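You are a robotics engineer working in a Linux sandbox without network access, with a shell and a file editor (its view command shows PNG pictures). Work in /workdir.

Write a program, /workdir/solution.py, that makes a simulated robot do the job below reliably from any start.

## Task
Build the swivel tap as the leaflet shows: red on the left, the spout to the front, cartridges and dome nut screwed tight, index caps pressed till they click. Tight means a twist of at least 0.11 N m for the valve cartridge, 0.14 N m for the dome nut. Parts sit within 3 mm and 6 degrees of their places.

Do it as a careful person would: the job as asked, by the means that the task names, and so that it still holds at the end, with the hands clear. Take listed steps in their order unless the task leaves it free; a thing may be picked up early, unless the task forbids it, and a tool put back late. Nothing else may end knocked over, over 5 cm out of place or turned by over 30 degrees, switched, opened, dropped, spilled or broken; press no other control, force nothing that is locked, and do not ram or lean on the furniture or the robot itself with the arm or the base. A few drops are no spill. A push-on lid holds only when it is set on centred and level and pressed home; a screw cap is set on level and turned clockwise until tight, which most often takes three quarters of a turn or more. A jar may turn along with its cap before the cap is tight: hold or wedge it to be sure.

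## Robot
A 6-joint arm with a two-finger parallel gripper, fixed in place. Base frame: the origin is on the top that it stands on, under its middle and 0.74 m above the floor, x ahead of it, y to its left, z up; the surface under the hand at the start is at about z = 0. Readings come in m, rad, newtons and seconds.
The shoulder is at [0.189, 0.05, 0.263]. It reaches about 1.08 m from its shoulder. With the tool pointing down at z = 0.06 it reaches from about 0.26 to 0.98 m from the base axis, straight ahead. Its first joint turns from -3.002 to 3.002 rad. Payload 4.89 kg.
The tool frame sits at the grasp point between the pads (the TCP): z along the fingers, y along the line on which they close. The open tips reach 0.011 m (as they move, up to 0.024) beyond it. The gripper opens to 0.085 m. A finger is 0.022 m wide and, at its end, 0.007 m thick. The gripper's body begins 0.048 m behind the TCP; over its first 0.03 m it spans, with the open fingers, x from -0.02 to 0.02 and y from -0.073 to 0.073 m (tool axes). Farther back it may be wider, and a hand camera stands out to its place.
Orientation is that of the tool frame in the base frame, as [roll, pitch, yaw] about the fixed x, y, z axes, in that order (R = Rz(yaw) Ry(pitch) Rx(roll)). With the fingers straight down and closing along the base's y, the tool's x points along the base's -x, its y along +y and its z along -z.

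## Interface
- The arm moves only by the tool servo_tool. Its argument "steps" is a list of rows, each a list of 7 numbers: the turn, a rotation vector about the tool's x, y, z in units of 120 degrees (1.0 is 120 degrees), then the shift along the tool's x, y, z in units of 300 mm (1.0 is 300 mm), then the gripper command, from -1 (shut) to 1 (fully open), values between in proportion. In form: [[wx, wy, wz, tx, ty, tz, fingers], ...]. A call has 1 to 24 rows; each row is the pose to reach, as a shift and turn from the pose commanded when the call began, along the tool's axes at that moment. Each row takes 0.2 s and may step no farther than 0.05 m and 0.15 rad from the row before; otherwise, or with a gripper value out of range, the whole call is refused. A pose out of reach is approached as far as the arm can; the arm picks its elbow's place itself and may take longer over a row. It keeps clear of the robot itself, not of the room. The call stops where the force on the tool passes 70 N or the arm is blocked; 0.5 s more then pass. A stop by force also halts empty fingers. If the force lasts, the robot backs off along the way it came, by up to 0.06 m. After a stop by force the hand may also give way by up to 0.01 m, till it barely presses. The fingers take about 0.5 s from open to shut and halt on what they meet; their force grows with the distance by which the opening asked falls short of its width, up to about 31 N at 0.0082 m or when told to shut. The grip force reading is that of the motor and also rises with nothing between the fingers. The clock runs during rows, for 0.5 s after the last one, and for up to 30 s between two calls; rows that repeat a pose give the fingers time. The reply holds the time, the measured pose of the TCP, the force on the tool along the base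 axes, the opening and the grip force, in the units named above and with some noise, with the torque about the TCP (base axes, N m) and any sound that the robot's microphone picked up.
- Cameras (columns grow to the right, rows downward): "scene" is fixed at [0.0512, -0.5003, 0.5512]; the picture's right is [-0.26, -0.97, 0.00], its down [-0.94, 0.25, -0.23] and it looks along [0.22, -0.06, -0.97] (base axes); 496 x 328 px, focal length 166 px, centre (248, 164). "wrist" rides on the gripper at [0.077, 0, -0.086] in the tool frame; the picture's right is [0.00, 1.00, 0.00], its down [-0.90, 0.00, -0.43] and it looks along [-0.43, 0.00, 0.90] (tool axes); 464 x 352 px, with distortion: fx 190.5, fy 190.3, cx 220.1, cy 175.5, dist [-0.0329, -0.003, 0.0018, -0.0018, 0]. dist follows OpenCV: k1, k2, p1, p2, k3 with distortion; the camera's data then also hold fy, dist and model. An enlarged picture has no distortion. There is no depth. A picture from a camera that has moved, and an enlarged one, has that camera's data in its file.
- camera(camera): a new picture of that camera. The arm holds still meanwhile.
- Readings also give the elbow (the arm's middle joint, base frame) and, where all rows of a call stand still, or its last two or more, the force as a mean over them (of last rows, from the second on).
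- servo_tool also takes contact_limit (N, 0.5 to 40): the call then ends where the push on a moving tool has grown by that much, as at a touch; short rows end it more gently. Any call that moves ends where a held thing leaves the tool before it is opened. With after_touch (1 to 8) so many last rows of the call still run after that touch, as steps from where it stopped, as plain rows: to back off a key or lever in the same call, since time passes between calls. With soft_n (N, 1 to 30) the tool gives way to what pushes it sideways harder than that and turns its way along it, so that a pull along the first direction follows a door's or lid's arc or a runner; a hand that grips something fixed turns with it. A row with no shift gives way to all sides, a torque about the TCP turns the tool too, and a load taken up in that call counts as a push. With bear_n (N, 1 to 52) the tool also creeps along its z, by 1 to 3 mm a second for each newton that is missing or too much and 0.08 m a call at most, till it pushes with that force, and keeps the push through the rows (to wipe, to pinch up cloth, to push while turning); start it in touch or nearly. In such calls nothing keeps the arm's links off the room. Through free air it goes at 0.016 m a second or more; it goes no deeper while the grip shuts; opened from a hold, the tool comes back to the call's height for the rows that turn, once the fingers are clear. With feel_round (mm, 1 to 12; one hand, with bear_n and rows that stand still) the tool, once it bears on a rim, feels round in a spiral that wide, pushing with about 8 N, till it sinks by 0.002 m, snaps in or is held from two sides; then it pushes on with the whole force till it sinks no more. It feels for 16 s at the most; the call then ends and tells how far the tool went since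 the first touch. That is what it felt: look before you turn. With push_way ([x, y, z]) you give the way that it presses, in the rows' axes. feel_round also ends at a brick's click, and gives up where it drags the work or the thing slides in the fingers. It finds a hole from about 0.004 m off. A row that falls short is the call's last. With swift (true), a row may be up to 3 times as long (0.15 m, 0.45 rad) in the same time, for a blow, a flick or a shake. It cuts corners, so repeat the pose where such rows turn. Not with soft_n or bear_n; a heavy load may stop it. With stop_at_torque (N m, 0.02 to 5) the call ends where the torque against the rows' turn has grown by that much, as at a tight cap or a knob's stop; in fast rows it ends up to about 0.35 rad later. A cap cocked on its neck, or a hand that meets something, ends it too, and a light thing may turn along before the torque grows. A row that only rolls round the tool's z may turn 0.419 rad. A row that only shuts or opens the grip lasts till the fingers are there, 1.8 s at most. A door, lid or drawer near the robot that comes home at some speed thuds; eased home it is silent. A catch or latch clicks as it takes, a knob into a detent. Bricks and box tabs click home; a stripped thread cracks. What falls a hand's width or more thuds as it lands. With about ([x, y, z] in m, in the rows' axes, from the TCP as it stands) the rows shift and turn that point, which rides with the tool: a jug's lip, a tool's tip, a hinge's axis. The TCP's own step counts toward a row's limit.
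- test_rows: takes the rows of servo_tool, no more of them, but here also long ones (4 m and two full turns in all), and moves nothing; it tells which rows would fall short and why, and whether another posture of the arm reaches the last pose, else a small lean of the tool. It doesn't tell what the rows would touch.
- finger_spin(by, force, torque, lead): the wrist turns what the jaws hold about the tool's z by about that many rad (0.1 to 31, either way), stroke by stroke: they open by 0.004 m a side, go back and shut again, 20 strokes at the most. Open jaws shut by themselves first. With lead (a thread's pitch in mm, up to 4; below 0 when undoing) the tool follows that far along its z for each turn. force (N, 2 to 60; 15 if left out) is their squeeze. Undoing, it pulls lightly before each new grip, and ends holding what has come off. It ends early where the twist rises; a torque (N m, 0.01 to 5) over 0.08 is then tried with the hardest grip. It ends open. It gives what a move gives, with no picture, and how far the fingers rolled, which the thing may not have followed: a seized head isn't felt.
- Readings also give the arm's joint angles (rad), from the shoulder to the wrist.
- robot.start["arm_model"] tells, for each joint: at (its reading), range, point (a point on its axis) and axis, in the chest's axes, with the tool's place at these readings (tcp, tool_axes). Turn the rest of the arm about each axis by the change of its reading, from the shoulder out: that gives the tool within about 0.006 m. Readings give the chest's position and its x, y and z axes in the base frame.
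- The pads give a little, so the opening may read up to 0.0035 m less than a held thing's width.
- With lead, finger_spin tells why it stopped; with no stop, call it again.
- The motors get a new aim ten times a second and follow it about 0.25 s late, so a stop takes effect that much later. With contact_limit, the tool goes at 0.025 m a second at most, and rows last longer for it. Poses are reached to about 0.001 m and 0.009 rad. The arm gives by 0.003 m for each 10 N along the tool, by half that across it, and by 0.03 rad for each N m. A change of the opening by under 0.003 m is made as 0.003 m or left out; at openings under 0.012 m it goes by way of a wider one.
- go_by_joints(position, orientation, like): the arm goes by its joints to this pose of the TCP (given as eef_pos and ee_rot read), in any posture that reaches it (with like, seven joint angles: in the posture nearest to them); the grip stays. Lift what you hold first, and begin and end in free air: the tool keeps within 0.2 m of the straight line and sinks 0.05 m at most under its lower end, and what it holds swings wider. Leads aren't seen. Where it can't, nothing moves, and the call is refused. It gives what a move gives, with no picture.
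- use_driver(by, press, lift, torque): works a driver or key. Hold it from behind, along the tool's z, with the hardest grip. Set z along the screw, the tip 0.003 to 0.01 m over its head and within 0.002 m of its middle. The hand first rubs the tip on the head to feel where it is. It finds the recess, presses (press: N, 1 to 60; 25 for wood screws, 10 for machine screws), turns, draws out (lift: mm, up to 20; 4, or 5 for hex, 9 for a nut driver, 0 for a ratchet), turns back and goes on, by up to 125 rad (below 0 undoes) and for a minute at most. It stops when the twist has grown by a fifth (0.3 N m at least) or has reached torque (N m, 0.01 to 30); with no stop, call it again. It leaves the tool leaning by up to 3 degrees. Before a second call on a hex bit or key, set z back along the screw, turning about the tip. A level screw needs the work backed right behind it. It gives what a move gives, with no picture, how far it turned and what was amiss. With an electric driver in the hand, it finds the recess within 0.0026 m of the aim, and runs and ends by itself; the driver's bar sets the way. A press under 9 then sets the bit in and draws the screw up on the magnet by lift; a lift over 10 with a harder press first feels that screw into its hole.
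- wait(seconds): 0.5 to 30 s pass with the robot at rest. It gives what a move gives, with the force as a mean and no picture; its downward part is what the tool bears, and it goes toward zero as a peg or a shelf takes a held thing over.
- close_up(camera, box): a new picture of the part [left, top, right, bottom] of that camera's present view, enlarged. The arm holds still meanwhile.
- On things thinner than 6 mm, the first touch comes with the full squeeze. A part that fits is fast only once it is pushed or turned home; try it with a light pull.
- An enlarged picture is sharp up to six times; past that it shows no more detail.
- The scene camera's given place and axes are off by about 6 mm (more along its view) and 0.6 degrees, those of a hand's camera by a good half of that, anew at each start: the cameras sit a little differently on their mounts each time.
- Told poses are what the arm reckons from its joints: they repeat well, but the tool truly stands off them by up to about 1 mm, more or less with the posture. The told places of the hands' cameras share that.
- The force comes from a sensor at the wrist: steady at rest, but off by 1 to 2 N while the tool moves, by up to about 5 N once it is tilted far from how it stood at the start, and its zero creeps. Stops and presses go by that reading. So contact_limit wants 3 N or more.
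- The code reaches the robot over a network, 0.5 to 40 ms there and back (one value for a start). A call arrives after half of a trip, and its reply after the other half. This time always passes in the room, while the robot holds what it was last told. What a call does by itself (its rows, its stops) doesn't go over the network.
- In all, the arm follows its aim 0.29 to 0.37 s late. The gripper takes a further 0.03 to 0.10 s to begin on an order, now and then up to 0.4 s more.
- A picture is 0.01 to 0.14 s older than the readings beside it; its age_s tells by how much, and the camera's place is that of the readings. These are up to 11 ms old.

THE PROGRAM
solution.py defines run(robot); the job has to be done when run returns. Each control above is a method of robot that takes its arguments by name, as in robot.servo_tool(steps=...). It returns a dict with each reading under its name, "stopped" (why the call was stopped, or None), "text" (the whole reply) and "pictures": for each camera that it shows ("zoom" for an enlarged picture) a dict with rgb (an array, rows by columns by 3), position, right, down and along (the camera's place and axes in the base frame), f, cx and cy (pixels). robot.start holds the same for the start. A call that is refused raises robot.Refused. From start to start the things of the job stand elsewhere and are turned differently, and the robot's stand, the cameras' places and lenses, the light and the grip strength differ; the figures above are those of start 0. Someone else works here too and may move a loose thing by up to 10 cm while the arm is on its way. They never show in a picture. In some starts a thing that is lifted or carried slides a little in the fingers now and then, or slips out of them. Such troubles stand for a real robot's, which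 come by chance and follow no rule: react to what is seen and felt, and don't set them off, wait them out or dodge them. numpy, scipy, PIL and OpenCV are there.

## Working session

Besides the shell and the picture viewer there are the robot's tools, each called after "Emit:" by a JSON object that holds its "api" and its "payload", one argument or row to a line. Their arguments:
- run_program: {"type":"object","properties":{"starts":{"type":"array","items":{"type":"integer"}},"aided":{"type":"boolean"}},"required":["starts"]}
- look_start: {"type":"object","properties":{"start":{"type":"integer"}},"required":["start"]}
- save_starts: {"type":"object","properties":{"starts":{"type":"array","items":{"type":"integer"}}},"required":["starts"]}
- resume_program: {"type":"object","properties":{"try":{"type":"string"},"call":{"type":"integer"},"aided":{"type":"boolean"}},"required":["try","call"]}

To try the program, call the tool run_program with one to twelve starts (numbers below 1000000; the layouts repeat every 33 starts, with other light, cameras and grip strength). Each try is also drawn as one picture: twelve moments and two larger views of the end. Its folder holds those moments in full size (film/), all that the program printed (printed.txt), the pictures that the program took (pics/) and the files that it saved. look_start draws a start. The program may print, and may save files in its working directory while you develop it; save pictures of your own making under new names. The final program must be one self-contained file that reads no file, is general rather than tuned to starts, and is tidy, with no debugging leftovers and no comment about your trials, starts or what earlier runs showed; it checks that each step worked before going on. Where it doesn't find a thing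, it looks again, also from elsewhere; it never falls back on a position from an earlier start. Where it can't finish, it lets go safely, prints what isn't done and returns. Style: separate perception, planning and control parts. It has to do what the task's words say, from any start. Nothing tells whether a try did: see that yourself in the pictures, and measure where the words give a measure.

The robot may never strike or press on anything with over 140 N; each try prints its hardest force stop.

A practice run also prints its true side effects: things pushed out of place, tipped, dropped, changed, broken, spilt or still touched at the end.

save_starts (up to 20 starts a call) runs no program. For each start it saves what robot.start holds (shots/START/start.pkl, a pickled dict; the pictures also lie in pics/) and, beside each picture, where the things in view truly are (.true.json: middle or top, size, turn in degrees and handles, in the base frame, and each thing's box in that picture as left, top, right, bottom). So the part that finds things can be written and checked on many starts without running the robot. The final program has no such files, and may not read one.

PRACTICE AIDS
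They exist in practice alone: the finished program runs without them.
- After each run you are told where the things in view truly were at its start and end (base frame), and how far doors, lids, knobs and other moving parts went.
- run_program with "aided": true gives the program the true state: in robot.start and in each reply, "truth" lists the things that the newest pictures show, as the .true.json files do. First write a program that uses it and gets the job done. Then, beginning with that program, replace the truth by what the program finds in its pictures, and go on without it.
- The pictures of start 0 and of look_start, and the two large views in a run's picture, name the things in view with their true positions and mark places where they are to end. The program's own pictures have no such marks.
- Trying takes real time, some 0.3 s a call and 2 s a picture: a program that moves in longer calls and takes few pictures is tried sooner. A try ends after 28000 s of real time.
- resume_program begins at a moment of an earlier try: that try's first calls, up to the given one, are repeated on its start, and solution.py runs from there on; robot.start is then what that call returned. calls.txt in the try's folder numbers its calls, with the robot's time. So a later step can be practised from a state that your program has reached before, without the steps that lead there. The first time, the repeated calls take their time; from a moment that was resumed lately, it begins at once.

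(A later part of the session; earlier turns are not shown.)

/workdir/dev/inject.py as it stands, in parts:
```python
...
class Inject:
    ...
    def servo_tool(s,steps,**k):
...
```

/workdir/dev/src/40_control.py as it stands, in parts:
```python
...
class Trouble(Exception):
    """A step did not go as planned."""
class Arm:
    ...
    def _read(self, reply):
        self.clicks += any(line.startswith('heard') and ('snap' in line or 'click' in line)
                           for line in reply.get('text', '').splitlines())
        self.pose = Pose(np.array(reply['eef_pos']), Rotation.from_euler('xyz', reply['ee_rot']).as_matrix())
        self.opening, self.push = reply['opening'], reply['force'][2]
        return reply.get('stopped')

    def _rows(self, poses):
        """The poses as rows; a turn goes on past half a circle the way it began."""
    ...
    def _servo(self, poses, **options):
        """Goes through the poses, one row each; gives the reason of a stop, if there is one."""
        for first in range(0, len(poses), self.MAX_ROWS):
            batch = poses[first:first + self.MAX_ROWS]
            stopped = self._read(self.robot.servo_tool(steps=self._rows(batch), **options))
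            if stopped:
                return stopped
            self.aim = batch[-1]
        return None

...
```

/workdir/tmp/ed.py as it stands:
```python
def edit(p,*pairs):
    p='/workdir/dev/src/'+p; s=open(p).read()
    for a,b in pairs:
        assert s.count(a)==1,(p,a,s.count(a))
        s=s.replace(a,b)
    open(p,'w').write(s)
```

```bash
cd /workdir; cat dev/src/24_parts.py
```

```text
# ---- loose parts ---------------------------------------------------------------------

def wood_of(view):
    """The brightness and the two tints of the wooden table in a view."""
    rgb = view.rgb[::4, ::4][view.clear[::4, ::4] > 0]
    red, yellow = tints(rgb)
    wooden = (red > 0.025) & (red < 0.13) & (yellow > 0.035) & (yellow < 0.12)
    if wooden.mean() < 0.05:
        return 135.0, 0.07, 0.07
    return np.median(rgb[wooden].mean(-1)), np.median(red[wooden]), np.median(yellow[wooden])


def looks(rgb, wood):
    """For each look that tells parts apart, how much these colours have it, from 0 to 1."""
    red, yellow = tints(rgb)
    light, warmth = rgb.mean(-1) / wood[0], 1 + (red - wood[1] + yellow - wood[2]) / 0.15    # both are 1 for wood
    found = {colour: likeness(rgb, colour) for colour in COLOURS}
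    found['golden'] = ramp(yellow - wood[2], 0.0, 0.06)
    found['grey'] = ramp(warmth, 0.75, 0.45) * ramp(light, 0.3, 0.5) * (1 - found['blue'])
    found['pale'] = ramp(warmth, 0.85, 0.6) * ramp(light, 0.7, 1.0) * (1 - found['blue'])
    found['wooden'] = ramp(warmth, 0.5, 0.7) * ramp(warmth, 1.9, 1.5)
    found['plain'] = 1 - np.maximum(found['red'], found['blue'])
    found['not grey'], found['not pale'] = 1 - found['grey'], 1 - found['pale']
    return found


def on_body(body, points, margin=0.0):
    return (np.abs(body.to_local(points)[..., :2]) < np.add(BOARD_HALF, margin)).all(-1)


def hidden_by_body(view, body, points):
    """Whether the body stands between the camera and these points."""
    eye, local = body.to_local(view.camera.p), body.to_local(points)
    hidden = np.zeros(local.shape[:-1], bool)
    for half, top in ((DECK_HALF, DECK_TOP), (BAR_HALF, 0.1)):
        z = np.maximum(top, local[..., 2:])
        crossing = eye + (local - eye) * (z - eye[2]) / (local[..., 2:] - eye[2])
        hidden |= (np.abs(crossing[..., :2]) < half).all(-1)
    return hidden


def steepness(view, points):
    """A weight that falls as the camera sees these points more from the side."""
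    ray = points - view.camera.p
    return (ray[..., 2] ** 2 / (ray ** 2).sum(-1)) ** 2


def match_kinds(view, grid, body, kinds):
    """For each kind and height of rest: how well it matches at each cell, and how well it shows."""
    wood = wood_of(view)

    @lru_cache(maxsize=2)
    def plan_at(z):
        plan = Plan(view, grid, z)
        plan.seen[hidden_by_body(view, body, grid.level(z))] = 0
        return plan, looks(plan.rgb, wood)

    for kind, rest in sorted(((kind, rest) for kind in kinds for rest in kind.rests),
                             key=lambda pair: pair[0].height + pair[1]):
        cues = []
        for name, inner, outer, height in kind.bands:
            plan, look = plan_at(rest + height)
            cues.append(plan.band(look[name], inner, outer))
        plan, _ = plan_at(rest + kind.rims[0][1])
        if kind.bands[0][0] not in COLOURS:
            cues += [plan.rim(radius) / 0.8 for radius, _ in (2 * kind.rims)[:2]]
        match = np.prod(np.clip(cues, 0.05, 1), 0) ** (2 / len(cues))
        yield kind, rest, match, ramp(plan.band(plan.seen, 0, kind.radius), 0.7, 1.0)


def propose_parts(views, grid, body, kinds):
    """The places on a grid where the views agree that one of these kinds may stand."""
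    totals = {}
    for view in views:
        weight = steepness(view, grid.floor).astype(np.float32)
        for kind, rest, match, shown in match_kinds(view, grid, body, kinds):
            totals[kind, rest] = totals.get((kind, rest), 0) + np.array([match, np.ones_like(match)]) * shown * weight
    off_body, proposals = ~on_body(body, grid.floor), []
    for (kind, rest), (total, weight) in totals.items():
        score = total / np.maximum(weight, 0.4) * off_body
        for row, column in np.argwhere((score > 0.35) & (score == ndimage.maximum_filter(score, 9))):
            proposals.append(Part(kind, level_frame(grid.floor[row, column]).at_height(rest), score[row, column]))
    return proposals


def best_views(views, points, count=3):
    """The views that show most of these points, the steepest first."""
    showing = [view for view in views if np.isfinite(view.sample(points)).mean() > 0.8]
    return sorted(showing, key=lambda view: -steepness(view, points.mean(0)))[:count]


def confirm(views, part):
    """A proposed part, fitted to its rims and scored by them."""
    kind = part.kind
    frame, fit = fit_rims(best_views(views, part.top + circle(8) * kind.radius), slid(part.frame),
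                          (3 * MM, 3 * MM), kind.rims, (1.5 * MM, 0.8 * MM))
    usual = abs(frame.p[2] - kind.rests[0]) < MM
    return Part(kind, frame, fit * np.sqrt(part.score) * (1.0 if usual else 0.8))


def foreign(view):
    """An image of how much a view shows something other than wood."""
    return 1 - looks(view.rgb, wood_of(view))['wooden']


def find_tube(views, hub, angles=np.radians(np.arange(0, 360, 3))):
    """The spout that has this standing hub, scored by its tube: a bar of metal with wood to both sides."""
    images = [foreign(view) for view in views]

    def posed(angle, dip):
        R = turn(angle * UP) @ turn([0, dip, 0])
        return Pose(point(hub.top - SPOUT.height * R[:, 2], hub.frame.p[2] + SPOUT.radius * np.sin(dip)), R)

    def match(frame):
        line = frame.to_base(TUBE)
        total, weights = 0.0, 0.0
        for view, image in zip(views, images):
            across = unit(np.cross(np.gradient(line, axis=0), line - view.camera.p))
            inside, beside = (view.sample(line + np.multiply.outer(offsets, across) * MM, image).mean(0)
                              for offsets in ((-4.5, 0, 4.5), (-15, -10.5, 10.5, 15)))
            cues = inside * (1 - beside)
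            weight = ramp(np.isfinite(cues).mean(), 0.5, 1.0) * steepness(view, frame.p)
            total, weights = total + mean_seen(cues, 0.3) * weight, weights + weight
        return total / max(weights, 0.2)

    dips = (0.0, NOSE_DIP) if hub.frame.p[2] < 5 * MM else (0.0,)
    rough = max(angles, key=lambda angle: match(posed(angle, 0.0)))
    frame = max((posed(rough + step, dip) for step in np.radians(np.arange(-4, 4.1, 0.5)) for dip in dips), key=match)
    return Part(SPOUT, frame, match(frame))


def overlap(a, b):
    return any(gap(p, q) < 0.8 * (r + s) for p, r, _ in a.posts() for q, s, _ in b.posts())


def find_parts(views, grid, body, wanted):
    """The loose parts in the views, as far as they are in the list of wanted kinds."""
    candidates = [confirm(views, part) for part in propose_parts(views, grid, body, list(dict.fromkeys(wanted)))]
    hubs = sorted((part for part in candidates if part.kind is SPOUT), key=lambda part: -part.score)[:8]
    candidates = [part for part in candidates if part.kind is not SPOUT]
    for hub in hubs:
        spout = find_tube(best_views(views, hub.top[None]), hub)
        candidates.append(Part(SPOUT, spout.frame, np.sqrt(hub.score) * ramp(spout.score, 0.3, 0.6)))
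    found, wanted = [], list(wanted)
    for part in sorted(candidates, key=lambda part: -part.score):
        least = 0.6 if part.kind is SPOUT else 0.3
        if part.score > least and part.kind in wanted and not any(overlap(part, other) for other in found):
            found.append(part)
            wanted.remove(part.kind)
    return found


def find_stand(parts):
    """The frame of the stand, told by the two cartridges in it; None unless both are there."""
    feet = {colour: part.frame.p for part in parts for colour in COLOURS if part.kind is CARTRIDGE[colour]}
    if len(feet) < 2 or abs(gap(*feet.values()) - (STAND_PLACES['red'] - STAND_PLACES['blue'])) > 6 * MM:
        return None
    angle = bearing(feet['red'] - feet['blue'])
    return level_frame(feet['red'] - STAND_PLACES['red'] * heading(angle), angle)


# ---- fallen parts --------------------------------------------------------------------

def own_look(view, kind):
    """An image of how much a view shows what a kind is made of."""
    look = looks(view.rgb, wood_of(view))
    for own, other in (COLOURS, COLOURS[::-1]):
        if kind is CAP[own]:
            return look[own]
        if kind is CARTRIDGE[own]:
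            return np.maximum(likeness(view.rgb, 'brass'), look[own]) * (1 - look[other])
    return (1 - look['wooden']) * (1 - look['golden']) * look['plain']


def silhouette(pieces, shape):
    """An image of what convex pieces cover; their points are given as (column, row)."""
    image = np.zeros(shape, np.uint8)
    for pixels in np.clip(np.nan_to_num(pieces), -2000, 2000):
        cv2.fillConvexPoly(image, cv2.convexHull(np.round(16 * pixels).astype(np.int32)), 255, cv2.LINE_AA, 4)
    return image.astype(np.float32) / 255


def fringe(image, width):
    """The band, so many pixels wide, round what an image covers."""
    size = 2 * int(round(width)) + 1
    return cv2.dilate(image, cv2.getStructuringElement(cv2.MORPH_ELLIPSE, (size, size))) - image


def covered(view, part):
    return silhouette(view.project(part.frame.to_base(solids(part.kind))) - 0.5, view.rgb.shape[:2])


def uncovered(view, parts):
    return np.prod([1 - covered(view, part) for part in parts], 0)


def propose_fallen(views, grid, kind, others):
    """The places on a grid and the attitudes in which the outline of a part matches, the best first."""
    images = [own_look(view, kind) * uncovered(view, others) for view in views]
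    attitudes = [np.eye(3), *on_its_side(kind)] + [UPSIDE_DOWN] * (kind is SPOUT)
    middle = solids(kind).mean((0, 1))
    local = solids(kind) - middle
    half = int(np.linalg.norm(local, axis=-1).max() / grid.cell) + 8
    proposals = []
    for attitude, floor in product(attitudes, (0.0, STAND_TOP)):
        places = grid.level(floor - (local @ attitude[2]).min())
        shown = np.array([view.sample(places, image) for view, image in zip(views, images)])
        weights = np.array([steepness(view, places) ** 4 for view in views]) * np.isfinite(shown)
        own, other = ((np.nan_to_num(share) * weights).sum(0) / np.maximum(weights.sum(0), 1e-6)
                      for share in (shown, 1 - shown))
        scores, angles = np.zeros((2, *own.shape))
        for angle in np.radians(np.arange(0, 360, 6)):
            pieces = local @ (turn(angle * UP) @ attitude).T @ grid.frame.R
            inside = silhouette(pieces[..., :2] / grid.cell + half, (2 * half + 1,) * 2)
            beside = fringe(inside, 6 * MM / grid.cell)
            match = correlate(own, inside / inside.sum()) * correlate(other, beside / beside.sum()) ** 2
            angles[match > scores] = angle
            scores = np.maximum(scores, match)
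        for cell in map(tuple, np.argwhere((scores > 0.32) & (scores == ndimage.maximum_filter(scores, half)))):
            R = turn(angles[cell] * UP) @ attitude
            proposals.append(Part(kind, Pose(places[cell] - R @ middle, R), scores[cell]))
    return sorted(proposals, key=lambda part: -part.score)


def fit_outline(views, part, others):
    """A part, shifted and turned above the table till its outline fits in views from several sides."""
    known = [view.clear * uncovered(view, others) for view in views]
    images = [own_look(view, part.kind) * weight for view, weight in zip(views, known)]
    gains = [image - 0.4 * weight for image, weight in zip(images, known)]
    pivot, reach = part.middle, part.reach

    def moved(x):
        R = turn(x[3:] * MM / (0.5 * reach))
        return Part(part.kind, Pose(pivot + x[:3] * MM + R @ (part.frame.p - pivot), R @ part.frame.R))

    def loss(x):
        trial = moved(x)
        sunk = max(0.0, -trial.frame.to_base(solids(part.kind))[..., 2].min() - 0.5 * MM)
        return -sum(np.vdot(covered(view, trial), gain) for view, gain in zip(views, gains)) * (1 - sunk / 0.05)

    x = np.zeros(6)
    for step in (6.0, 2.0):
        x = minimize(loss, x, method='Nelder-Mead', options=dict(
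            initial_simplex=np.vstack([x, x + step * np.eye(6)]), xatol=0.3, fatol=np.inf, maxfev=300)).x
    fitted, scores = moved(x), []
    for view, image, weight in zip(views, images, known):
        inside = covered(view, fitted)
        beside = fringe(inside, 5 * MM * view.focal[0] / np.linalg.norm(pivot - view.camera.p))
        share_inside, share_beside = (np.vdot(mask, image) / (np.vdot(mask, weight) + 1) for mask in (inside, beside))
        scores.append(share_inside * (1 - share_beside) ** 2)
    return Part(part.kind, fitted.frame, np.mean(scores)).levelled()


def shows_colour(view, part):
    """Whether a part that is red or blue somewhere shows that colour."""
    colour, inside = part.kind.bands[0][0], covered(view, part)
    return colour not in COLOURS or np.vdot(inside, likeness(view.rgb, colour)) > 0.03 * inside.sum()


def streaks_along(view, part):
    """Whether the light on a squat part that lies on its side runs in streaks along its axis, as it has to."""
    steps = np.linspace(-0.35, 0.35, 15) * part.kind.height
    across, _, along = part.frame.R.T
    light = view.sample(part.middle + 0.9 * part.kind.radius * UP + steps[:, None, None] * along
                        + steps[:, None] * across).mean(-1)
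    return not light.std(0).mean() > 1.2 * light.std(1).mean()


def locate_fallen(views, guess, others):
    """A part, however it lies, in close views from above and from the sides; None if it isn't there.

    The ends of a squat part that lies on its side are taken to be as the guess has them.
    """
    grid = Grid(level_frame(guess.middle), np.full(2, guess.reach + 0.04), 1.5 * MM)
    starts = [*propose_fallen(views, grid, guess.kind, others)[:4], guess]
    if guess.kind not in TOPPLING:
        standing = max((locate_on_end(views[0], start) for start in starts), key=lambda part: part.score)
        if standing.score > 0.7:
            return standing
        starts = [start.turned_over() if start.frame.R[:, 2] @ guess.frame.R[:, 2] < 0 else start for start in starts]
    fits = [fit_outline(views, start, others) for start in starts]
    best = max((part for part in fits if part.score > 0.5 and any(shows_colour(view, part) for view in views)),
               key=lambda part: part.score, default=None)
    if best is None or best.kind in TOPPLING:
        return best
    if abs(best.frame.R[2, 2]) > 0.95:
        return locate_on_end(views[0], best)
    if sum(streaks_along(view, best) for view in views) < len(views) / 2:    # its sides mirror the table
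        quarter = level_frame(best.middle, np.pi / 2).carry(level_frame(best.middle).inverse())
        turned = fit_outline(views, Part(best.kind, quarter.carry(best.frame)), others)
        return turned if turned.score > best.score - 0.1 else best
    return best


# ---- the table -----------------------------------------------------------------------

class Ground:
    """Where the table is bare, and the large things that rise from it.

    Pale ones (the leaflet) and dark ones (the robot's own plate) are taken to rise steeply from
    their outlines, leaning away from the line of the body.
    """

    SLOPE, PALE_TOP, DARK_TOP = 3.0, 0.28, 0.1

    def __init__(self, views, body):
        self.grid = Grid(body, (0.75, 0.55), 5 * MM)
        wooden, light = [], []
        for view in views:
            rgb, wood = view.sample(self.grid.floor), wood_of(view)
            wooden.append(np.where(np.isfinite(rgb[..., 0]), looks(np.nan_to_num(rgb), wood)['wooden'], -1))
            light.append(np.nan_to_num(rgb.mean(-1)) / wood[0])
        wooden, pale = np.max(wooden, 0), np.max(light, 0) > 0.6
        at_body = on_body(body, self.grid.floor, 0.02)
        other = (wooden >= 0) & (wooden < 0.5) & ~at_body
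        self.to_edge = self._outside(self._large(wooden < 0.5) & ~at_body)
        tall = ndimage.binary_dilation(self._large(other & pale), iterations=12, mask=wooden < 0)    # may go on unseen
        self.rises = [(self._outside(tall), self.PALE_TOP), (self._outside(self._large(other & ~pale)), self.DARK_TOP)]

    @staticmethod
    def _large(cells):
        """The large patches among these cells, with their holes and notches filled."""
        cells = cells.astype(np.uint8)
        for operation, size in ((cv2.MORPH_CLOSE, 3), (cv2.MORPH_OPEN, 13), (cv2.MORPH_CLOSE, 19)):
            cells = cv2.morphologyEx(cells, operation, np.ones((size, size), np.uint8))
        return cells > 0

    def _outside(self, cells):
        """For each cell, how far it lies outside these cells; below zero within them."""
        if not cells.any():
            return np.ones(cells.shape)
        return (ndimage.distance_transform_edt(~cells) - ndimage.distance_transform_edt(cells)) * self.grid.cell

    def _read(self, image, points):
        return ndimage.map_coordinates(image, self.grid.index(points), order=1, mode='nearest')

    def room(self, points):
        """How far points lie inside the open table."""
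        return self._read(self.to_edge, points)

    def clearance(self, points, headroom):
        """The least level distance from the points to the things that rise higher."""
        body, z = self.grid.frame, points[:, 2] - headroom
        feet = points - np.outer(np.sign(body.to_local(points)[:, 1]) * z / self.SLOPE, body.R[:, 1])
        return min(np.where(z < top, self._read(outside, feet), 1.0).min() for outside, top in self.rises)
```

```bash
cd /workdir/tmp; python3 - <<'EOF'
from ed import edit
edit('40_control.py',
('''            stopped = self._read(self.robot.servo_tool(steps=self._rows(batch), **options))
            if stopped:''','''            try:
                stopped = self._read(self.robot.servo_tool(steps=self._rows(batch), **options))
            except self.robot.Refused as refusal:
                raise Trouble(f'a move was refused: {refusal}') from refusal
            if stopped:'''))
EOF
cd ..; dev/build.sh trace.py; ls runs | awk -F_start '{a[$2]=a[$2]" "$1} END{for(k in a) print k":"a[k]}' | sort -n | tr '\n' ';'
```

```text
2315 ../solution.py
0: 015 017 019 020;1: 002 015 019 025 026;2: 014 019 020 024 027;3: 015 019 020 026 027;4: 019;5: 003 004 005 006 007 008 009 010 011 012 013 018 025;6: 019 026 039 041;7: 019 021 024 025;8: 015 020 021 022;9: 019 024 025;10: 015 016 017 019 020 021 022;11: 019 026 027;12: 015 021 024 025;13: 015 017 020 027;14: 021;15: 017 021 026 027;16: 015 020 024 025;17: 021 025;18: 015 017 021 026 027;19: 015 020;33: 023;34: 023 029;35: 023;36: 023 028;37: 023 029;38: 023 029;39: 023 029 030;40: 023;41: 028;42: 023;43: 028;44: 023 029;45: 029 030;46: 023 028;48: 028;49: 023;51: 028;66: 031;67: 031;68: 032;71: 031 032;73: 031 032;75: 031;76: 032;78: 031 032 033 034 035 036 037 038 040;82: 032;
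```

Emit:
{"api": "run_program", "payload": {
  "starts": [47,50,52,69,70,72],
  "aided": true
}}

```text
start 47: the program ran to its end; ended at 1266 s after 606 calls; force stops 0; side effects: none; picture: runs/042_start47/film.png
truly, at the start (base frame, m): base ring middle [0.423, -0.433, 0.005], turned 24.0 degrees; valve shroud middle [0.758, -0.194, 0.015], turned 26.0 degrees; fluted handle middle [0.75, -0.406, 0.012], turned 14.0 degrees; base ring middle [0.579, -0.358, 0.005], turned 56.0 degrees; valve shroud middle [0.358, -0.254, 0.015], turned -74.0 degrees; fluted handle middle [0.784, -0.317, 0.012], turned 125.0 degrees; bearing ring middle [0.549, -0.135, 0.005], turned 153.0 degrees; swivel spout middle [0.151, -0.375, 0.032], turned -1.0 degrees; valve cartridge middle [0.254, -0.394, 0.041], turned -166.0 degrees; index cap middle [0.503, -0.292, 0.006], turned -133.0 degrees; valve cartridge middle [0.307, -0.381, 0.041], turned -166.0 degrees; index cap middle [0.395, -0.329, 0.006], turned 141.0 degrees; dome nut middle [0.288, -0.186, 0.01], turned 179.0 degrees
truly, at the end (base frame, m): base ring middle [0.626, -0.217, 0.063], turned 54.0 degrees; valve shroud middle [0.626, -0.218, 0.083], turned 26.0 degrees; fluted handle middle [0.474, -0.218, 0.111], turned -15.0 degrees; base ring middle [0.475, -0.218, 0.063], turned 59.0 degrees; valve shroud middle [0.474, -0.218, 0.083], turned -90.0 degrees; fluted handle middle [0.626, -0.217, 0.111], turned 20.0 degrees; bearing ring middle [0.55, -0.218, 0.063], turned -162.0 degrees; swivel spout middle [0.55, -0.156, 0.096], turned -179.0 degrees; index cap middle [0.626, -0.218, 0.13], turned 73.0 degrees; index cap middle [0.474, -0.218, 0.13], turned 156.0 degrees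; dome nut middle [0.55, -0.218, 0.115], turned -154.0 degrees; leaflet middle [0.541, -0.595, 0.133], turned 178.0 degrees
blue cartridge: the blue cartridge has slipped in the fingers.
handle: a guarded move ended early: stopped in row 6: the held thing left the tool; the commanded pose is now the measured one.
calls 606 t 1266.3 cpu 94

start 50: the program ran to its end; ended at 1088 s after 608 calls; force stops 0; side effects: none; picture: runs/042_start50/film.png
truly, at the start (base frame, m): base ring middle [0.684, -0.272, 0.005], turned -24.0 degrees; valve shroud middle [0.677, -0.045, 0.015], turned 104.0 degrees; fluted handle middle [0.72, -0.369, 0.012], turned 68.0 degrees; base ring middle [0.53, -0.363, 0.005], turned 121.0 degrees; valve shroud middle [0.442, -0.286, 0.015], turned 4.0 degrees; fluted handle middle [0.831, -0.32, 0.012], turned 122.0 degrees; bearing ring middle [0.941, -0.123, 0.005], turned 133.0 degrees; swivel spout middle [0.211, -0.28, 0.048], turned -162.0 degrees; valve cartridge middle [0.311, -0.342, 0.041], turned 178.0 degrees; valve cartridge middle [0.366, -0.344, 0.041], turned 178.0 degrees; index cap middle [0.429, -0.197, 0.006], turned 114.0 degrees; dome nut middle [0.35, -0.215, 0.01], turned -81.0 degrees
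truly, at the end (base frame, m): base ring middle [0.524, -0.169, 0.063], turned -131.0 degrees; valve shroud middle [0.676, -0.169, 0.083], turned 89.0 degrees; fluted handle middle [0.72, -0.369, 0.012], turned 68.0 degrees; base ring middle [0.676, -0.168, 0.063], turned 136.0 degrees; valve shroud middle [0.525, -0.168, 0.083], turned -12.0 degrees; fluted handle middle [0.831, -0.32, 0.012], turned 122.0 degrees; bearing ring middle [0.6, -0.168, 0.063], turned 118.0 degrees; swivel spout middle [0.208, -0.275, 0.048], turned -160.0 degrees; valve cartridge middle [0.676, -0.168, 0.097], turned 180.0 degrees; index cap middle [0.557, -0.252, 0.006], turned -158.0 degrees; valve cartridge middle [0.524, -0.168, 0.097], turned -117.0 degrees; index cap middle [0.429, -0.197, 0.006], turned 114.0 degrees; dome nut middle [0.35, -0.215, 0.01], turned -81.0 degrees; leaflet middle [0.591, -0.549, 0.133], turned 179.0 degrees
spout: a free move ended early: stopped in row 4: the held thing left the tool; the commanded pose is now the measured one.
spout: there is no way to get there.
spout: there is no way to get there.
spout: there is no way to get there.
spout: there is no way to get there.
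spout: there is no way to get there.
spout: there is no way to get there.
spout: there is no way to get there.
spout: there is no way to get there.
spout: there is no way to get there.
Stopped: the spout could not be fitted.
Not done: spout at the middle station.
Not done: handle at the red station.
Not done: handle at the blue station.
Not done: dome nut at the middle station.
Not done: red cap at the red station.
Not done: blue cap at the blue station.
calls 608 t 1088.0 cpu 247

start 52: the program ran to its end; ended at 1654 s after 818 calls; force stops 0; side effects: pressed on wall east with the arm or base; picture: runs/042_start52/film.png
truly, at the start (base frame, m): base ring middle [0.812, -0.298, 0.005], turned -88.0 degrees; valve shroud middle [0.4, -0.026, 0.015], turned -16.0 degrees; fluted handle middle [0.474, -0.221, 0.012], turned 177.0 degrees; base ring middle [0.582, 0.027, 0.005], turned 74.0 degrees; valve shroud middle [0.683, 0.042, 0.015], turned 98.0 degrees; fluted handle middle [0.65, -0.256, 0.012], turned -86.0 degrees; bearing ring middle [0.358, -0.102, 0.005], turned 98.0 degrees; swivel spout middle [0.952, -0.006, 0.025], turned 98.0 degrees; valve cartridge middle [0.883, 0.061, 0.041], turned 8.0 degrees; index cap middle [0.636, -0.036, 0.006], turned 121.0 degrees; valve cartridge middle [0.829, 0.054, 0.041], turned 8.0 degrees; index cap middle [0.748, 0.01, 0.006], turned 27.0 degrees; dome nut middle [0.935, -0.133, 0.01], turned 139.0 degrees
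truly, at the end (base frame, m): base ring middle [0.675, -0.132, 0.063], turned -87.0 degrees; valve shroud middle [0.675, -0.131, 0.083], turned -123.0 degrees; fluted handle middle [0.675, -0.131, 0.111], turned -134.0 degrees; base ring middle [0.523, -0.131, 0.063], turned 60.0 degrees; valve shroud middle [0.524, -0.132, 0.083], turned 143.0 degrees; fluted handle middle [0.523, -0.131, 0.111], turned 9.0 degrees; bearing ring middle [0.599, -0.132, 0.063], turned 112.0 degrees; swivel spout middle [0.6, -0.194, 0.096], turned 1.0 degrees; index cap middle [0.523, -0.132, 0.13], turned -105.0 degrees; index cap middle [0.675, -0.131, 0.13], turned 12.0 degrees; dome nut middle [0.599, -0.131, 0.115], turned 143.0 degrees
blue cartridge: a guarded move ended early: stopped in row 4: the held thing left the tool; the commanded pose is now the measured one.
shroud: a free move ended early: stopped in row 9: the held thing left the tool; the commanded pose is now the measured one.
shroud: a guarded move ended early: stopped in row 11: the arm was blocked (upper arm on something outside); the commanded pose is now the measured one.
shroud: a guarded move ended early: stopped in row 11: the arm was blocked (upper arm on something outside); the commanded pose is now the measured one.
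shroud: a free move ended early: None.
shroud: a free move ended early: stopped in row 6: the held thing left the tool; the commanded pose is now the measured one.
spout: a free move ended early: stopped in row 8: the held thing left the tool; the commanded pose is now the measured one.
handle: a guarded move ended early: stopped in row 5: the held thing left the tool; the commanded pose is now the measured one.
red cap: a free move ended early: stopped in row 6: the held thing left the tool; the commanded pose is now the measured one.
calls 818 t 1654.1 cpu 199

start 69: the program ran to its end; ended at 1022 s after 471 calls; force stops 0; side effects: none; picture: runs/042_start69/film.png
truly, at the start (base frame, m): base ring middle [0.783, -0.26, 0.005], turned -61.0 degrees; valve shroud middle [0.364, -0.061, 0.015], turned -89.0 degrees; fluted handle middle [0.43, -0.346, 0.012], turned 59.0 degrees; base ring middle [0.602, -0.277, 0.005], turned -69.0 degrees; valve shroud middle [0.664, 0.045, 0.015], turned 166.0 degrees; fluted handle middle [0.536, -0.001, 0.012], turned 0.0 degrees; bearing ring middle [0.301, -0.225, 0.004], turned 38.0 degrees; swivel spout middle [1.012, -0.077, 0.047], turned 3.0 degrees; valve cartridge middle [0.933, 0.009, 0.041], turned -17.0 degrees; index cap middle [0.695, -0.036, 0.006], turned 4.0 degrees; valve cartridge middle [0.88, 0.025, 0.041], turned -17.0 degrees; dome nut middle [0.787, -0.09, 0.01], turned 24.0 degrees; leaflet middle [0.584, 0.281, 0.133], turned 0.0 degrees
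truly, at the end (base frame, m): base ring middle [0.674, -0.131, 0.063], turned -62.0 degrees; valve shroud middle [0.675, -0.131, 0.083], turned -89.0 degrees; fluted handle middle [0.523, -0.131, 0.111], turned 59.0 degrees; base ring middle [0.522, -0.131, 0.063], turned -23.0 degrees; valve shroud middle [0.522, -0.13, 0.083], turned 151.0 degrees; fluted handle middle [0.674, -0.131, 0.111], turned -15.0 degrees; bearing ring middle [0.599, -0.131, 0.062], turned -72.0 degrees; swivel spout middle [0.597, -0.193, 0.096], turned -1.0 degrees; index cap middle [0.522, -0.131, 0.13], turned 79.0 degrees; index cap middle [0.674, -0.131, 0.13], turned 180.0 degrees; dome nut middle [0.598, -0.131, 0.114], turned 146.0 degrees
bearing ring: a free move ended early: stopped in row 7: the held thing left the tool; the commanded pose is now the measured one.
calls 471 t 1022.0 cpu 59

start 70: the program ran to its end; ended at 994 s after 469 calls; force stops 0; side effects: none; picture: runs/042_start70/film.png
truly, at the start (base frame, m): base ring middle [0.621, -0.313, 0.005], turned -133.0 degrees; valve shroud middle [0.819, -0.267, 0.015], turned -158.0 degrees; fluted handle middle [0.842, -0.354, 0.012], turned -7.0 degrees; base ring middle [0.568, -0.433, 0.005], turned -39.0 degrees; valve shroud middle [0.569, -0.115, 0.015], turned -80.0 degrees; fluted handle middle [0.845, -0.169, 0.012], turned 0.0 degrees; bearing ring middle [0.937, -0.211, 0.005], turned -106.0 degrees; swivel spout middle [0.205, -0.287, 0.048], turned -174.0 degrees; valve cartridge middle [0.289, -0.369, 0.041], turned 165.0 degrees; index cap middle [0.526, -0.294, 0.006], turned -34.0 degrees; valve cartridge middle [0.342, -0.383, 0.041], turned 165.0 degrees;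 index cap middle [0.481, -0.359, 0.006], turned -150.0 degrees; dome nut middle [0.3, -0.194, 0.01], turned 137.0 degrees
truly, at the end (base frame, m): base ring middle [0.525, -0.218, 0.063], turned 91.0 degrees; valve shroud middle [0.677, -0.218, 0.083], turned -158.0 degrees; fluted handle middle [0.524, -0.218, 0.111], turned -127.0 degrees; base ring middle [0.676, -0.218, 0.063], turned 7.0 degrees; valve shroud middle [0.525, -0.218, 0.083], turned -51.0 degrees; fluted handle middle [0.676, -0.218, 0.111], turned 119.0 degrees; bearing ring middle [0.601, -0.218, 0.063], turned -106.0 degrees; swivel spout middle [0.599, -0.156, 0.096], turned -179.0 degrees; index cap middle [0.676, -0.218, 0.13], turned -48.0 degrees; index cap middle [0.524, -0.218, 0.13], turned -134.0 degrees; dome nut middle [0.6, -0.218, 0.115], turned -173.0 degrees; leaflet middle [0.623, -0.603, 0.133], turned -179.0 degrees
calls 469 t 993.9 cpu 57

start 72: the program ran to its end; ended at 1031 s after 466 calls; force stops 0; side effects: none; picture: runs/042_start72/film.png
truly, at the start (base frame, m): base ring middle [0.455, 0.268, 0.005], turned -31.0 degrees; valve shroud middle [0.639, 0.164, 0.015], turned -127.0 degrees; fluted handle middle [0.45, 0.369, 0.012], turned 53.0 degrees; base ring middle [0.795, 0.317, 0.005], turned -8.0 degrees; valve shroud middle [0.394, 0.089, 0.015], turned 53.0 degrees; fluted handle middle [0.56, 0.381, 0.012], turned -39.0 degrees; bearing ring middle [0.841, 0.48, 0.005], turned 165.0 degrees; swivel spout middle [0.354, -0.085, 0.048], turned -109.0 degrees; valve cartridge middle [0.464, -0.044, 0.041], turned -130.0 degrees; index cap middle [0.591, 0.086, 0.006], turned -160.0 degrees; valve cartridge middle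 [0.499, -0.002, 0.041], turned -130.0 degrees; index cap middle [0.652, 0.077, 0.006], turned -120.0 degrees; dome nut middle [0.385, 0.012, 0.01], turned -113.0 degrees; peg stand middle [0.451, -0.059, 0.027], turned -130.0 degrees
truly, at the end (base frame, m): base ring middle [0.49, 0.18, 0.063], turned 15.0 degrees; valve shroud middle [0.49, 0.181, 0.083], turned -128.0 degrees; fluted handle middle [0.597, 0.289, 0.111], turned 37.0 degrees; base ring middle [0.597, 0.288, 0.063], turned -37.0 degrees; valve shroud middle [0.597, 0.289, 0.083], turned 67.0 degrees; fluted handle middle [0.489, 0.181, 0.111], turned 6.0 degrees; bearing ring middle [0.543, 0.235, 0.063], turned -75.0 degrees; swivel spout middle [0.499, 0.279, 0.096], turned -135.0 degrees; index cap middle [0.597, 0.288, 0.13], turned -131.0 degrees; index cap middle [0.489, 0.181, 0.13], turned -120.0 degrees; dome nut middle [0.543, 0.235, 0.114], turned -68.0 degrees; leaflet middle [0.854, 0.066, 0.133], turned -131.0 degrees; peg stand middle [0.451, -0.059, 0.027], turned -130.0 degrees
calls 466 t 1031.3 cpu 61
```

```bash
cd /workdir; grep -n "build spout" runs/042_start50/log.txt; awk '/build spout/{f=1} f' runs/042_start50/log.txt | grep -v '^        <' | sed 's/^ *//' | cut -c1-220 | head -90
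```

```text
307:  build spout middle
build spout middle
make_room <spout [600.5, -168.9, 67.0] lean 0.0 yaw 89.9 s 1.00>
fetch spout
pick <spout [231.2, -339.2, 18.0] lean 0.0 yaw 108.0 s 0.85>
grasp <spout [231.2, -339.2, 18.0] lean 0.0 yaw 108.0 s 0.85>
#248 510s servo_ 24  [231.9, -340.5, 117.4] F [0.6, -0.1, 0.3] w 51.8 0.0 
#249 511s servo_ 1  [232.0, -340.5, 117.4] F [0.8, -0.2, -0.2] w 51.8 0.0 
go #249  -> <opt 0.04 [231.2, -339.2, 118.0] <grip fit 50.0 tilt 0>> 0.0s
#250 513s servo_ 1  [232.0, -340.5, 117.4] F [0.7, -0.3, 0.3] w 48.6 0.0 
close #251 <spout [231.2, -339.2, 18.0] lean 0.0 yaw 108.0 s 0.85> -> <spout [231.0, -338.9, 18.0] lean 0.0 yaw 108.0 s 0.84> truth [0.211, -0.28, 0.048] -162.0 1
#252 514s servo_ 2  [230.8, -339.5, 117.4] F [0.7, -0.1, -0.2] w 48.6 0.1 
#253 515s servo_ 2  [230.8, -339.5, 117.4] F [0.5, -0.3, -0.2] w 48.6 0.1 
#254 516s servo_ 2  [231.5, -338.4, 118.2] F [0.3, -0.4, 0.1] w 48.6 0.0 
#255 517s servo_ 2  [230.6, -338.5, 117.3] F [0.5, 0.1, -0.1] w 48.6 0.2 
#256 518s servo_ 2  [230.6, -339.4, 118.3] F [0.2, -0.3, -0.1] w 48.6 0.1 
#257 520s servo_ 5 {'contact_limit': 6} [231.4, -339.2, 80.2] F [0.8, -0.1, 0.2] w 48.6 0.1 
#258 521s servo_ 2  [231.5, -339.3, 80.4] F [0.4, -0.1, 0.0] w 48.6 0.1 
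#259 522s servo_ 2  [230.6, -338.5, 80.4] F [0.6, -0.3, 0.2] w 48.6 0.1 
#260 523s servo_ 2  [230.6, -339.6, 79.4] F [0.7, -0.2, -0.1] w 48.6 0.2 
#261 524s servo_ 2  [231.4, -338.4, 80.3] F [0.3, -0.5, -0.1] w 48.6 0.1 
#262 525s servo_ 4 {'contact_limit': 6} [231.5, -338.5, 70.5] F [0.4, -0.2, 1.1] w 48.6 0.0 
#263 527s servo_ 1  [231.6, -338.4, 70.6] F [0.5, -0.1, 0.5] w 35.8 36.8 
#264 529s servo_ 5 {'contact_limit': 15} [231.4, -338.4, 110.1] F [0.4, -0.2, -2.0] w 35.8 36.8 
#265 530s servo_ 3  [231.4, -338.5, 117.6] F [0.9, 0.2, -2.0] w 35.8 36.5 
set_on <spout [600.5, -168.9, 67.0] lean 0.0 yaw 89.9 s 1.00>
#267 532s servo_ 18  [231.6, -338.8, 167.8] F [0.1, -0.3, -0.5] w 0.0 29.7 stopped in row 4: the held thing left the tool; the commanded pose is now the measured one
!! go a free move ended early: stopped in row 4: the held thing left the tool; the commanded pose is now the measured one
!! set_on a free move ended early: stopped in row 4: the held thing left the tool; the commanded pose is now the measured one
recover <spout [600.5, -168.9, 67.0] lean 0.0 yaw 89.9 s 1.00>
let_go
#268 533s servo_ 1  [231.6, -338.7, 167.8] F [0.2, -0.1, -0.4] w 8.0 0.0 
#269 534s servo_ 5  [231.7, -338.1, 200.2] F [0.1, -0.4, -1.1] w 8.0 0.1 
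survey 
#271 538s servo_ 15  [597.8, -141.7, 323.9] F [0.3, 0.0, 0.0] w 8.0 0.1 
go #271  -> <opt 0.17 [598.0, -141.6, 324.0] > 0.0s
#274 541s servo_ 12  [885.0, -131.7, 324.6] F [0.4, -0.3, -0.1] w 8.0 0.0 
go #274  -> <opt 0.13 [884.7, -131.8, 324.0] > 0.0s
#277 544s servo_ 12  [865.4, -306.9, 323.8] F [0.5, 0.1, -0.3] w 8.0 0.1 
go #277  -> <opt 0.33 [865.6, -306.4, 324.0] > 0.0s
#280 547s servo_ 12  [567.5, -322.4, 323.8] F [1.4, -0.3, 0.0] w 8.0 0.0 
go #280  -> <opt 0.14 [567.8, -322.6, 324.0] > 0.0s
#283 550s servo_ 12  [284.0, -351.4, 323.0] F [1.0, -0.1, -0.2] w 8.0 0.0 
go #283  -> <opt 0.15 [284.4, -351.0, 324.0] > 0.0s
#286 556s servo_ 24  [392.6, -102.6, 324.7] F [0.0, -0.4, -0.3] w 8.0 0.1 
go #286  -> <opt 0.44 [392.2, -102.2, 324.0] > 0.0s
seek_fallen spout  
look_from_sides <spout [229.9, -331.4, 36.0] lean 90.0 yaw 90.0 s 0.50> 
#289 572s servo_ 12  [251.5, -287.7, 194.9] F [0.5, 0.2, 0.5] w 8.0 0.1 
go #289  -> <opt 0.11 [251.0, -287.9, 194.7] > 0.0s
#292 575s servo_ 7  [211.4, -357.5, 195.1] F [0.3, 0.6, 0.1] w 8.0 0.1 
go #292  -> <opt 0.00 [211.2, -357.0, 194.9] > 0.0s
#295 577s servo_ 9  [291.6, -218.3, 195.0] F [-0.1, -0.6, -0.3] w 8.0 0.0 
go #295  -> <opt 0.00 [291.4, -218.6, 194.7] > 0.0s
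fallen 3 guess <spout [229.9, -331.4, 36.0] lean 90.0 yaw 90.0 s 0.50> -> <spout [231.7, -342.6, 49.1] lean 30.3 yaw 109.7 s 0.66> centre [209.1, -278.0, 44.4] [([0.208, -0.275, 0.048], -160.0, 26)]
make_room <spout [600.5, -168.9, 67.0] lean 0.0 yaw 89.9 s 1.00>
fetch spout
pick <spout [231.7, -342.6, 49.1] lean 30.3 yaw 109.7 s 0.66>
grasp <spout [231.7, -342.6, 49.1] lean 30.3 yaw 109.7 s 0.66>
look_from_sides <spout [231.7, -342.6, 49.1] lean 30.3 yaw 109.7 s 0.66> 
#298 584s servo_ 8  [266.2, -281.1, 204.9] F [-0.1, 0.7, -0.5] w 8.0 0.1 
go #298  -> <opt 0.04 [266.3, -281.1, 204.6] > 0.0s
#301 586s servo_ 7  [245.6, -358.4, 204.9] F [0.0, 0.2, 0.1] w 8.0 0.1 
go #301  -> <opt 0.00 [245.6, -358.4, 204.9] > 0.0s
#304 588s servo_ 9  [287.4, -203.6, 205.3] F [-0.3, -0.4, 0.1] w 8.0 0.0 
go #304  -> <opt 0.00 [286.9, -203.8, 204.7] > 0.0s
fallen 3 guess <spout [231.7, -342.6, 49.1] lean 30.3 yaw 109.7 s 0.66> -> <spout [231.5, -343.0, 49.2] lean 31.2 yaw 109.9 s 0.65> centre [209.1, -278.4, 43.4] [([0.208, -0.275, 0.048], -160.0, 26)]
!! go there is no way to get there
!! grasp there is no way to get there
!! pick there is no way to get there
!! fetch there is no way to get there
recover <spout [600.5, -168.9, 67.0] lean 0.0 yaw 89.9 s 1.00>
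let_go
#306 594s servo_ 1  [287.4, -203.6, 205.2] F [-0.2, -0.3, 0.1] w 16.0 0.0 
survey 
#308 597s servo_ 16  [642.1, 26.0, 323.7] F [-0.7, 0.0, -0.2] w 16.0 0.1 
go #308  -> <opt 0.17 [642.7, 26.4, 324.0] > 0.0s
#311 601s servo_ 15  [879.7, 43.3, 323.7] F [-0.3, -0.1, 0.0] w 16.0 0.1 
go #311  -> <opt 0.13 [880.6, 42.6, 324.0] > 0.0s
#314 604s servo_ 10  [881.1, -176.7, 324.4] F [0.4, 0.2, 0.0] w 16.0 0.0 
go #314  -> <opt 0.13 [880.3, -177.4, 324.0] > 0.0s
#317 607s servo_ 12  [597.4, -174.8, 324.7] F [0.6, -0.3, 0.1] w 16.0 0.1 
go #317  -> <opt 0.12 [597.0, -174.8, 324.0] > 0.0s
#320 612s servo_ 19  [361.5, -239.7, 324.7] F [0.2, -0.1, 0.2] w 16.0 0.2 
go #320  -> <opt 0.13 [361.2, -238.6, 324.0] > 0.0s
#323 615s servo_ 13  [381.8, -103.1, 307.6] F [-0.1, -0.4, 0.3] w 16.0 0.0 
go #323  -> <opt 0.43 [381.8, -103.2, 307.9] > 0.0s
seek_fallen spout  
look_from_sides <spout [234.9, -338.9, 36.0] lean 90.0 yaw 90.0 s 0.52> 
#326 632s servo_ 13  [200.1, -326.9, 194.5] F [0.5, 0.5, -0.1] w 16.0 0.1 
go #326  -> <opt 0.12 [200.4, -327.5, 194.7] > 0.0s
```

```bash
cd /workdir; awk '/build shroud/{f=1} /build spout/{f=0} f' runs/042_start52/log.txt | grep -v '^        <' | sed 's/^ *//' | grep -v '^#.*servo_ [0-9]*  \[.*[0-9] $' | cut -c1-230 | head -120
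```

```text
build shroud red
make_room <shroud [522.9, -131.1, 68.0] lean 0.0 yaw -89.9 s 1.00>
fetch shroud
pick <shroud [400.1, -25.0, 0.0] lean 0.0 yaw 0.0 s 0.87>
grasp <shroud [400.1, -25.0, 0.0] lean 0.0 yaw 0.0 s 0.87>
go #241  -> <opt 0.00 [400.1, -25.0, 117.3] <grip fit 56.0 tilt 0>> 0.0s
close #243 <shroud [400.1, -25.0, 0.0] lean 0.0 yaw 0.0 s 0.87> -> <shroud [400.2, -25.6, 0.0] lean 0.0 yaw 0.0 s 0.99> truth [0.4, -0.026, 0.015] -16.0 0
#249 556s servo_ 10 {'contact_limit': 6} [399.6, -25.3, 44.1] F [-0.9, -0.8, 0.7] w 56.4 0.0 
#254 562s servo_ 4 {'contact_limit': 6} [399.3, -25.6, 34.0] F [-0.4, -0.8, 0.0] w 56.4 0.1 
#256 566s servo_ 5 {'contact_limit': 15} [399.1, -25.2, 74.1] F [-0.7, -1.2, -0.5] w 40.8 42.4 
set_on <shroud [522.9, -131.1, 68.0] lean 0.0 yaw -89.9 s 1.00>
#259 570s servo_ 11  [500.9, -112.0, 183.3] F [-0.1, -0.4, -0.1] w 0.0 30.7 heard: thud stopped in row 9: the held thing left the tool; the commanded pose is now the measured one
!! go a free move ended early: stopped in row 9: the held thing left the tool; the commanded pose is now the measured one
!! set_on a free move ended early: stopped in row 9: the held thing left the tool; the commanded pose is now the measured one
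recover <shroud [522.9, -131.1, 68.0] lean 0.0 yaw -89.9 s 1.00>
let_go
survey 
go #263  -> <opt 0.11 [658.3, -313.0, 324.0] > 0.0s
go #266  -> <opt 0.13 [334.8, -336.9, 324.0] > 0.0s
go #269  -> <opt 0.43 [362.1, -164.8, 307.9] > 0.0s
go #272  -> <opt 0.12 [658.0, -93.0, 324.0] > 0.0s
go #275  -> <opt 0.13 [870.2, -116.2, 324.0] > 0.0s
go #278  -> <opt 0.11 [840.5, -297.1, 324.0] > 0.0s
seek_fallen shroud  
go #281  -> <opt 0.88 [911.5, -370.3, 282.4] > 0.0s
go #284  -> <opt 0.10 [700.7, -407.3, 324.0] > 0.0s
go #287  -> <opt 0.13 [380.7, -374.4, 324.0] > 0.0s
#289 refused row 16, 17, 18, 19, 20, 21, 22, 23, 24 (row 16: the arm would meet the robot's body; short by 0.038 m and 0.10
#290 refused row 18, 19, 20, 21, 22, 23, 24 (row 18: the arm would meet the robot's body; short by 0.048 m and 0.052 rad; n
go #292  -> <opt 0.18 [77.3, -416.9, 324.0] > 0.1s
go #295  -> <opt 1.23 [122.2, -197.7, 240.7] > 0.0s
go #298  -> <opt 0.17 [504.3, -17.7, 324.0] > 0.1s
go #301  -> <opt 0.13 [826.5, -0.7, 324.0] > 0.0s
go #305  -> <opt 0.71 [966.7, -1.2, 307.9] > 0.0s
seek_fallen shroud  
look_from_sides <shroud [363.5, 193.7, 38.3] lean 90.0 yaw 0.0 s 0.41> 
go #308  -> <opt 0.29 [395.6, 123.1, 202.3] > 0.0s
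!! go there is no way to get there
go #311  -> <opt 0.00 [464.9, 163.1, 201.6] > 0.0s
fallen 2 guess <shroud [363.5, 193.7, 38.3] lean 90.0 yaw 0.0 s 0.41> -> <shroud [361.2, 191.2, 30.0] lean 180.0 yaw 0.0 s 0.94> centre [361.2, 191.2, 15.0] []
make_room <shroud [522.9, -131.1, 68.0] lean 0.0 yaw -89.9 s 1.00>
fetch shroud
pick <shroud [682.6, 42.4, 0.0] lean 0.0 yaw 0.0 s 0.87>
grasp <shroud [682.6, 42.4, 0.0] lean 0.0 yaw 0.0 s 0.87>
go #314  -> <opt 0.00 [682.6, 42.4, 117.3] <grip fit 56.0 tilt 0>> 0.0s
close #316 <shroud [682.6, 42.4, 0.0] lean 0.0 yaw 0.0 s 0.87> -> <shroud [682.6, 41.9, 0.0] lean 0.0 yaw 0.0 s 0.99> truth [0, 0, 0] 0 0
#318 681s servo_ 10 {'contact_limit': 6} [682.4, 41.0, 44.6] F [0.0, -0.3, 0.5] w 56.4 0.0 
#323 687s servo_ 4 {'contact_limit': 6} [682.4, 41.8, 34.3] F [0.4, -0.6, 0.7] w 56.4 0.0 
#325 691s servo_ 5 {'contact_limit': 15} [682.3, 42.1, 74.1] F [-0.2, -0.2, -0.8] w 41.6 42.5 
set_on <shroud [522.9, -131.1, 68.0] lean 0.0 yaw -89.9 s 1.00>
go #328  -> <opt 0.04 [522.9, -131.1, 186.3] > 0.0s
line_up <shroud [522.9, -131.1, 68.0] lean 0.0 yaw -89.9 s 1.00>
held #329 <shroud [522.4, -130.9, 152.1] lean 0.1 yaw 45.0 s 1.00> -> <shroud [522.1, -130.4, 152.1] lean 0.4 yaw 45.0 s 0.91> moved [0.5, 0.2, 0.1] 
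#330 698s servo_ 3 {'contact_limit': 6} [522.5, -130.5, 169.9] F [-0.6, -0.6, 0.4] w 41.6 43.0 
#332 704s servo_ 24 {'contact_limit': 6} [523.8, -131.5, 102.4] F [1.2, -0.6, 0.2] w 41.6 42.2 stopped in row 24: the force on the tool changed by as much as was asked; the commanded pose now lies on the row's line, as far al
fasten <shroud [522.9, -131.1, 68.0] lean 0.0 yaw -89.9 s 1.00>
check_seat <shroud [522.9, -131.1, 68.0] lean 0.0 yaw -89.9 s 1.00>
look_closely #335 <shroud [522.9, -131.1, 68.0] lean 0.0 yaw -89.9 s 1.00>   -> <shroud [523.6, -131.4, 68.0] lean 0.0 yaw -89.9 s 0.93> 0.0s
build shroud blue
make_room <shroud [674.9, -130.9, 68.0] lean 0.0 yaw -89.9 s 1.00>
fetch shroud
pick <shroud [361.2, 191.2, 30.0] lean 180.0 yaw 0.0 s 0.94>
grasp <shroud [361.2, 191.2, 30.0] lean 180.0 yaw 0.0 s 0.94>
look_from_sides <shroud [361.2, 191.2, 30.0] lean 180.0 yaw 0.0 s 0.94> 
go #337  -> <opt 0.14 [416.8, 159.1, 179.0] > 0.0s
go #340  -> <opt 0.00 [376.6, 90.0, 179.5] > 0.0s
!! go there is no way to get there
fallen 2 guess <shroud [361.2, 191.2, 30.0] lean 180.0 yaw 0.0 s 0.94> -> <shroud [361.1, 191.1, 30.0] lean 180.0 yaw 0.0 s 0.95> centre [361.1, 191.1, 15.0] []
go #343  -> <opt 3.24 [351.2, 196.8, 118.5] <grip lay 56.0 tilt 135>> 0.0s
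#350 729s servo_ 11 {'contact_limit': 6} [352.9, 186.9, 53.2] F [0.0, -0.3, 0.6] w 56.4 0.1 stopped in row 11: the arm was blocked (upper arm on something outside); the commanded pose is now the measured one
!! grasp a guarded move ended early: stopped in row 11: the arm was blocked (upper arm on something outside); the commanded pose is now the measured one
!! pick a guarded move ended early: stopped in row 11: the arm was blocked (upper arm on something outside); the commanded pose is now the measured one
!! fetch a guarded move ended early: stopped in row 11: the arm was blocked (upper arm on something outside); the commanded pose is now the measured one
recover <shroud [674.9, -130.9, 68.0] lean 0.0 yaw -89.9 s 1.00>
let_go
survey 
go #354  -> <opt 0.21 [606.7, -271.3, 324.0] > 0.0s
go #357  -> <opt 0.13 [355.5, -265.3, 324.0] > 0.0s
go #360  -> <opt 0.43 [407.6, -74.2, 307.9] > 0.0s
go #363  -> <opt 0.11 [678.7, -21.4, 324.0] > 0.0s
go #366  -> <opt 0.13 [890.9, -44.5, 324.0] > 0.0s
go #369  -> <opt 0.09 [867.7, -241.0, 324.0] > 0.0s
seek_fallen shroud  
look_from_sides <shroud [361.0, 193.7, 38.3] lean 90.0 yaw 0.0 s 0.46> 
go #372  -> <opt 0.28 [393.1, 123.1, 202.3] > 0.0s
!! go there is no way to get there
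go #375  -> <opt 0.00 [462.4, 163.8, 203.3] > 0.0s
fallen 2 guess <shroud [361.0, 193.7, 38.3] lean 90.0 yaw 0.0 s 0.46> -> <shroud [361.0, 191.1, 30.0] lean 180.0 yaw 0.0 s 0.92> centre [361.0, 191.1, 15.0] []
make_room <shroud [674.9, -130.9, 68.0] lean 0.0 yaw -89.9 s 1.00>
fetch shroud
pick <shroud [361.0, 191.1, 30.0] lean 180.0 yaw 0.0 s 0.92>
grasp <shroud [361.0, 191.1, 30.0] lean 180.0 yaw 0.0 s 0.92>
look_from_sides <shroud [361.0, 191.1, 30.0] lean 180.0 yaw 0.0 s 0.92> 
go #378  -> <opt 0.03 [393.1, 135.5, 179.0] > 0.0s
go #381  -> <opt 0.00 [323.6, 95.8, 179.0] > 0.0s
go #384  -> <opt 0.00 [462.2, 175.7, 228.8] > 0.0s
fallen 3 guess <shroud [361.0, 191.1, 30.0] lean 180.0 yaw 0.0 s 0.92> -> <shroud [361.2, 191.3, 30.0] lean 180.0 yaw 0.0 s 0.94> centre [361.2, 191.3, 15.0] []
go #388  -> <opt 3.31 [351.2, 197.0, 118.5] <grip lay 56.0 tilt 135>> 0.0s
#395 807s servo_ 11 {'contact_limit': 6} [353.3, 193.9, 54.2] F [0.1, 0.9, 2.5] w 56.4 0.0 stopped in row 11: the arm was blocked (upper arm on something outside); the commanded pose is now the measured one
!! grasp a guarded move ended early: stopped in row 11: the arm was blocked (upper arm on something outside); the commanded pose is now the measured one
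!! pick a guarded move ended early: stopped in row 11: the arm was blocked (upper arm on something outside); the commanded pose is now the measured one
!! fetch a guarded move ended early: stopped in row 11: the arm was blocked (upper arm on something outside); the commanded pose is now the measured one
recover <shroud [674.9, -130.9, 68.0] lean 0.0 yaw -89.9 s 1.00>
let_go
#396 808s servo_ 1  [358.2, 180.4, 55.0] F [0.6, -0.8, 1.4] w 64.4 0.1 stopped in row 1: the arm was blocked (forearm on something outside); the commanded pose is now the measured one
!! let_go a free move ended early: None
!! recover a free move ended early: None
recover <shroud [674.9, -130.9, 68.0] lean 0.0 yaw -89.9 s 1.00>
let_go
survey 
go #401  -> <opt 0.17 [559.7, -183.8, 324.0] > 0.0s
go #404  -> <opt 0.14 [321.8, -265.1, 324.0] > 0.0s
go #407  -> <opt 0.45 [374.9, -59.4, 307.9] > 0.0s
go #410  -> <opt 0.10 [623.7, -28.1, 324.0] > 0.0s
go #413  -> <opt 0.14 [859.4, 36.6, 324.0] > 0.0s
go #416  -> <opt 0.10 [859.7, -183.4, 324.0] > 0.0s
seek_fallen shroud  
look_from_sides <shroud [361.0, 193.7, 38.3] lean 90.0 yaw 0.0 s 0.43> 
go #419  -> <opt 0.27 [315.6, 224.1, 202.3] > 0.0s
!! go there is no way to get there
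```

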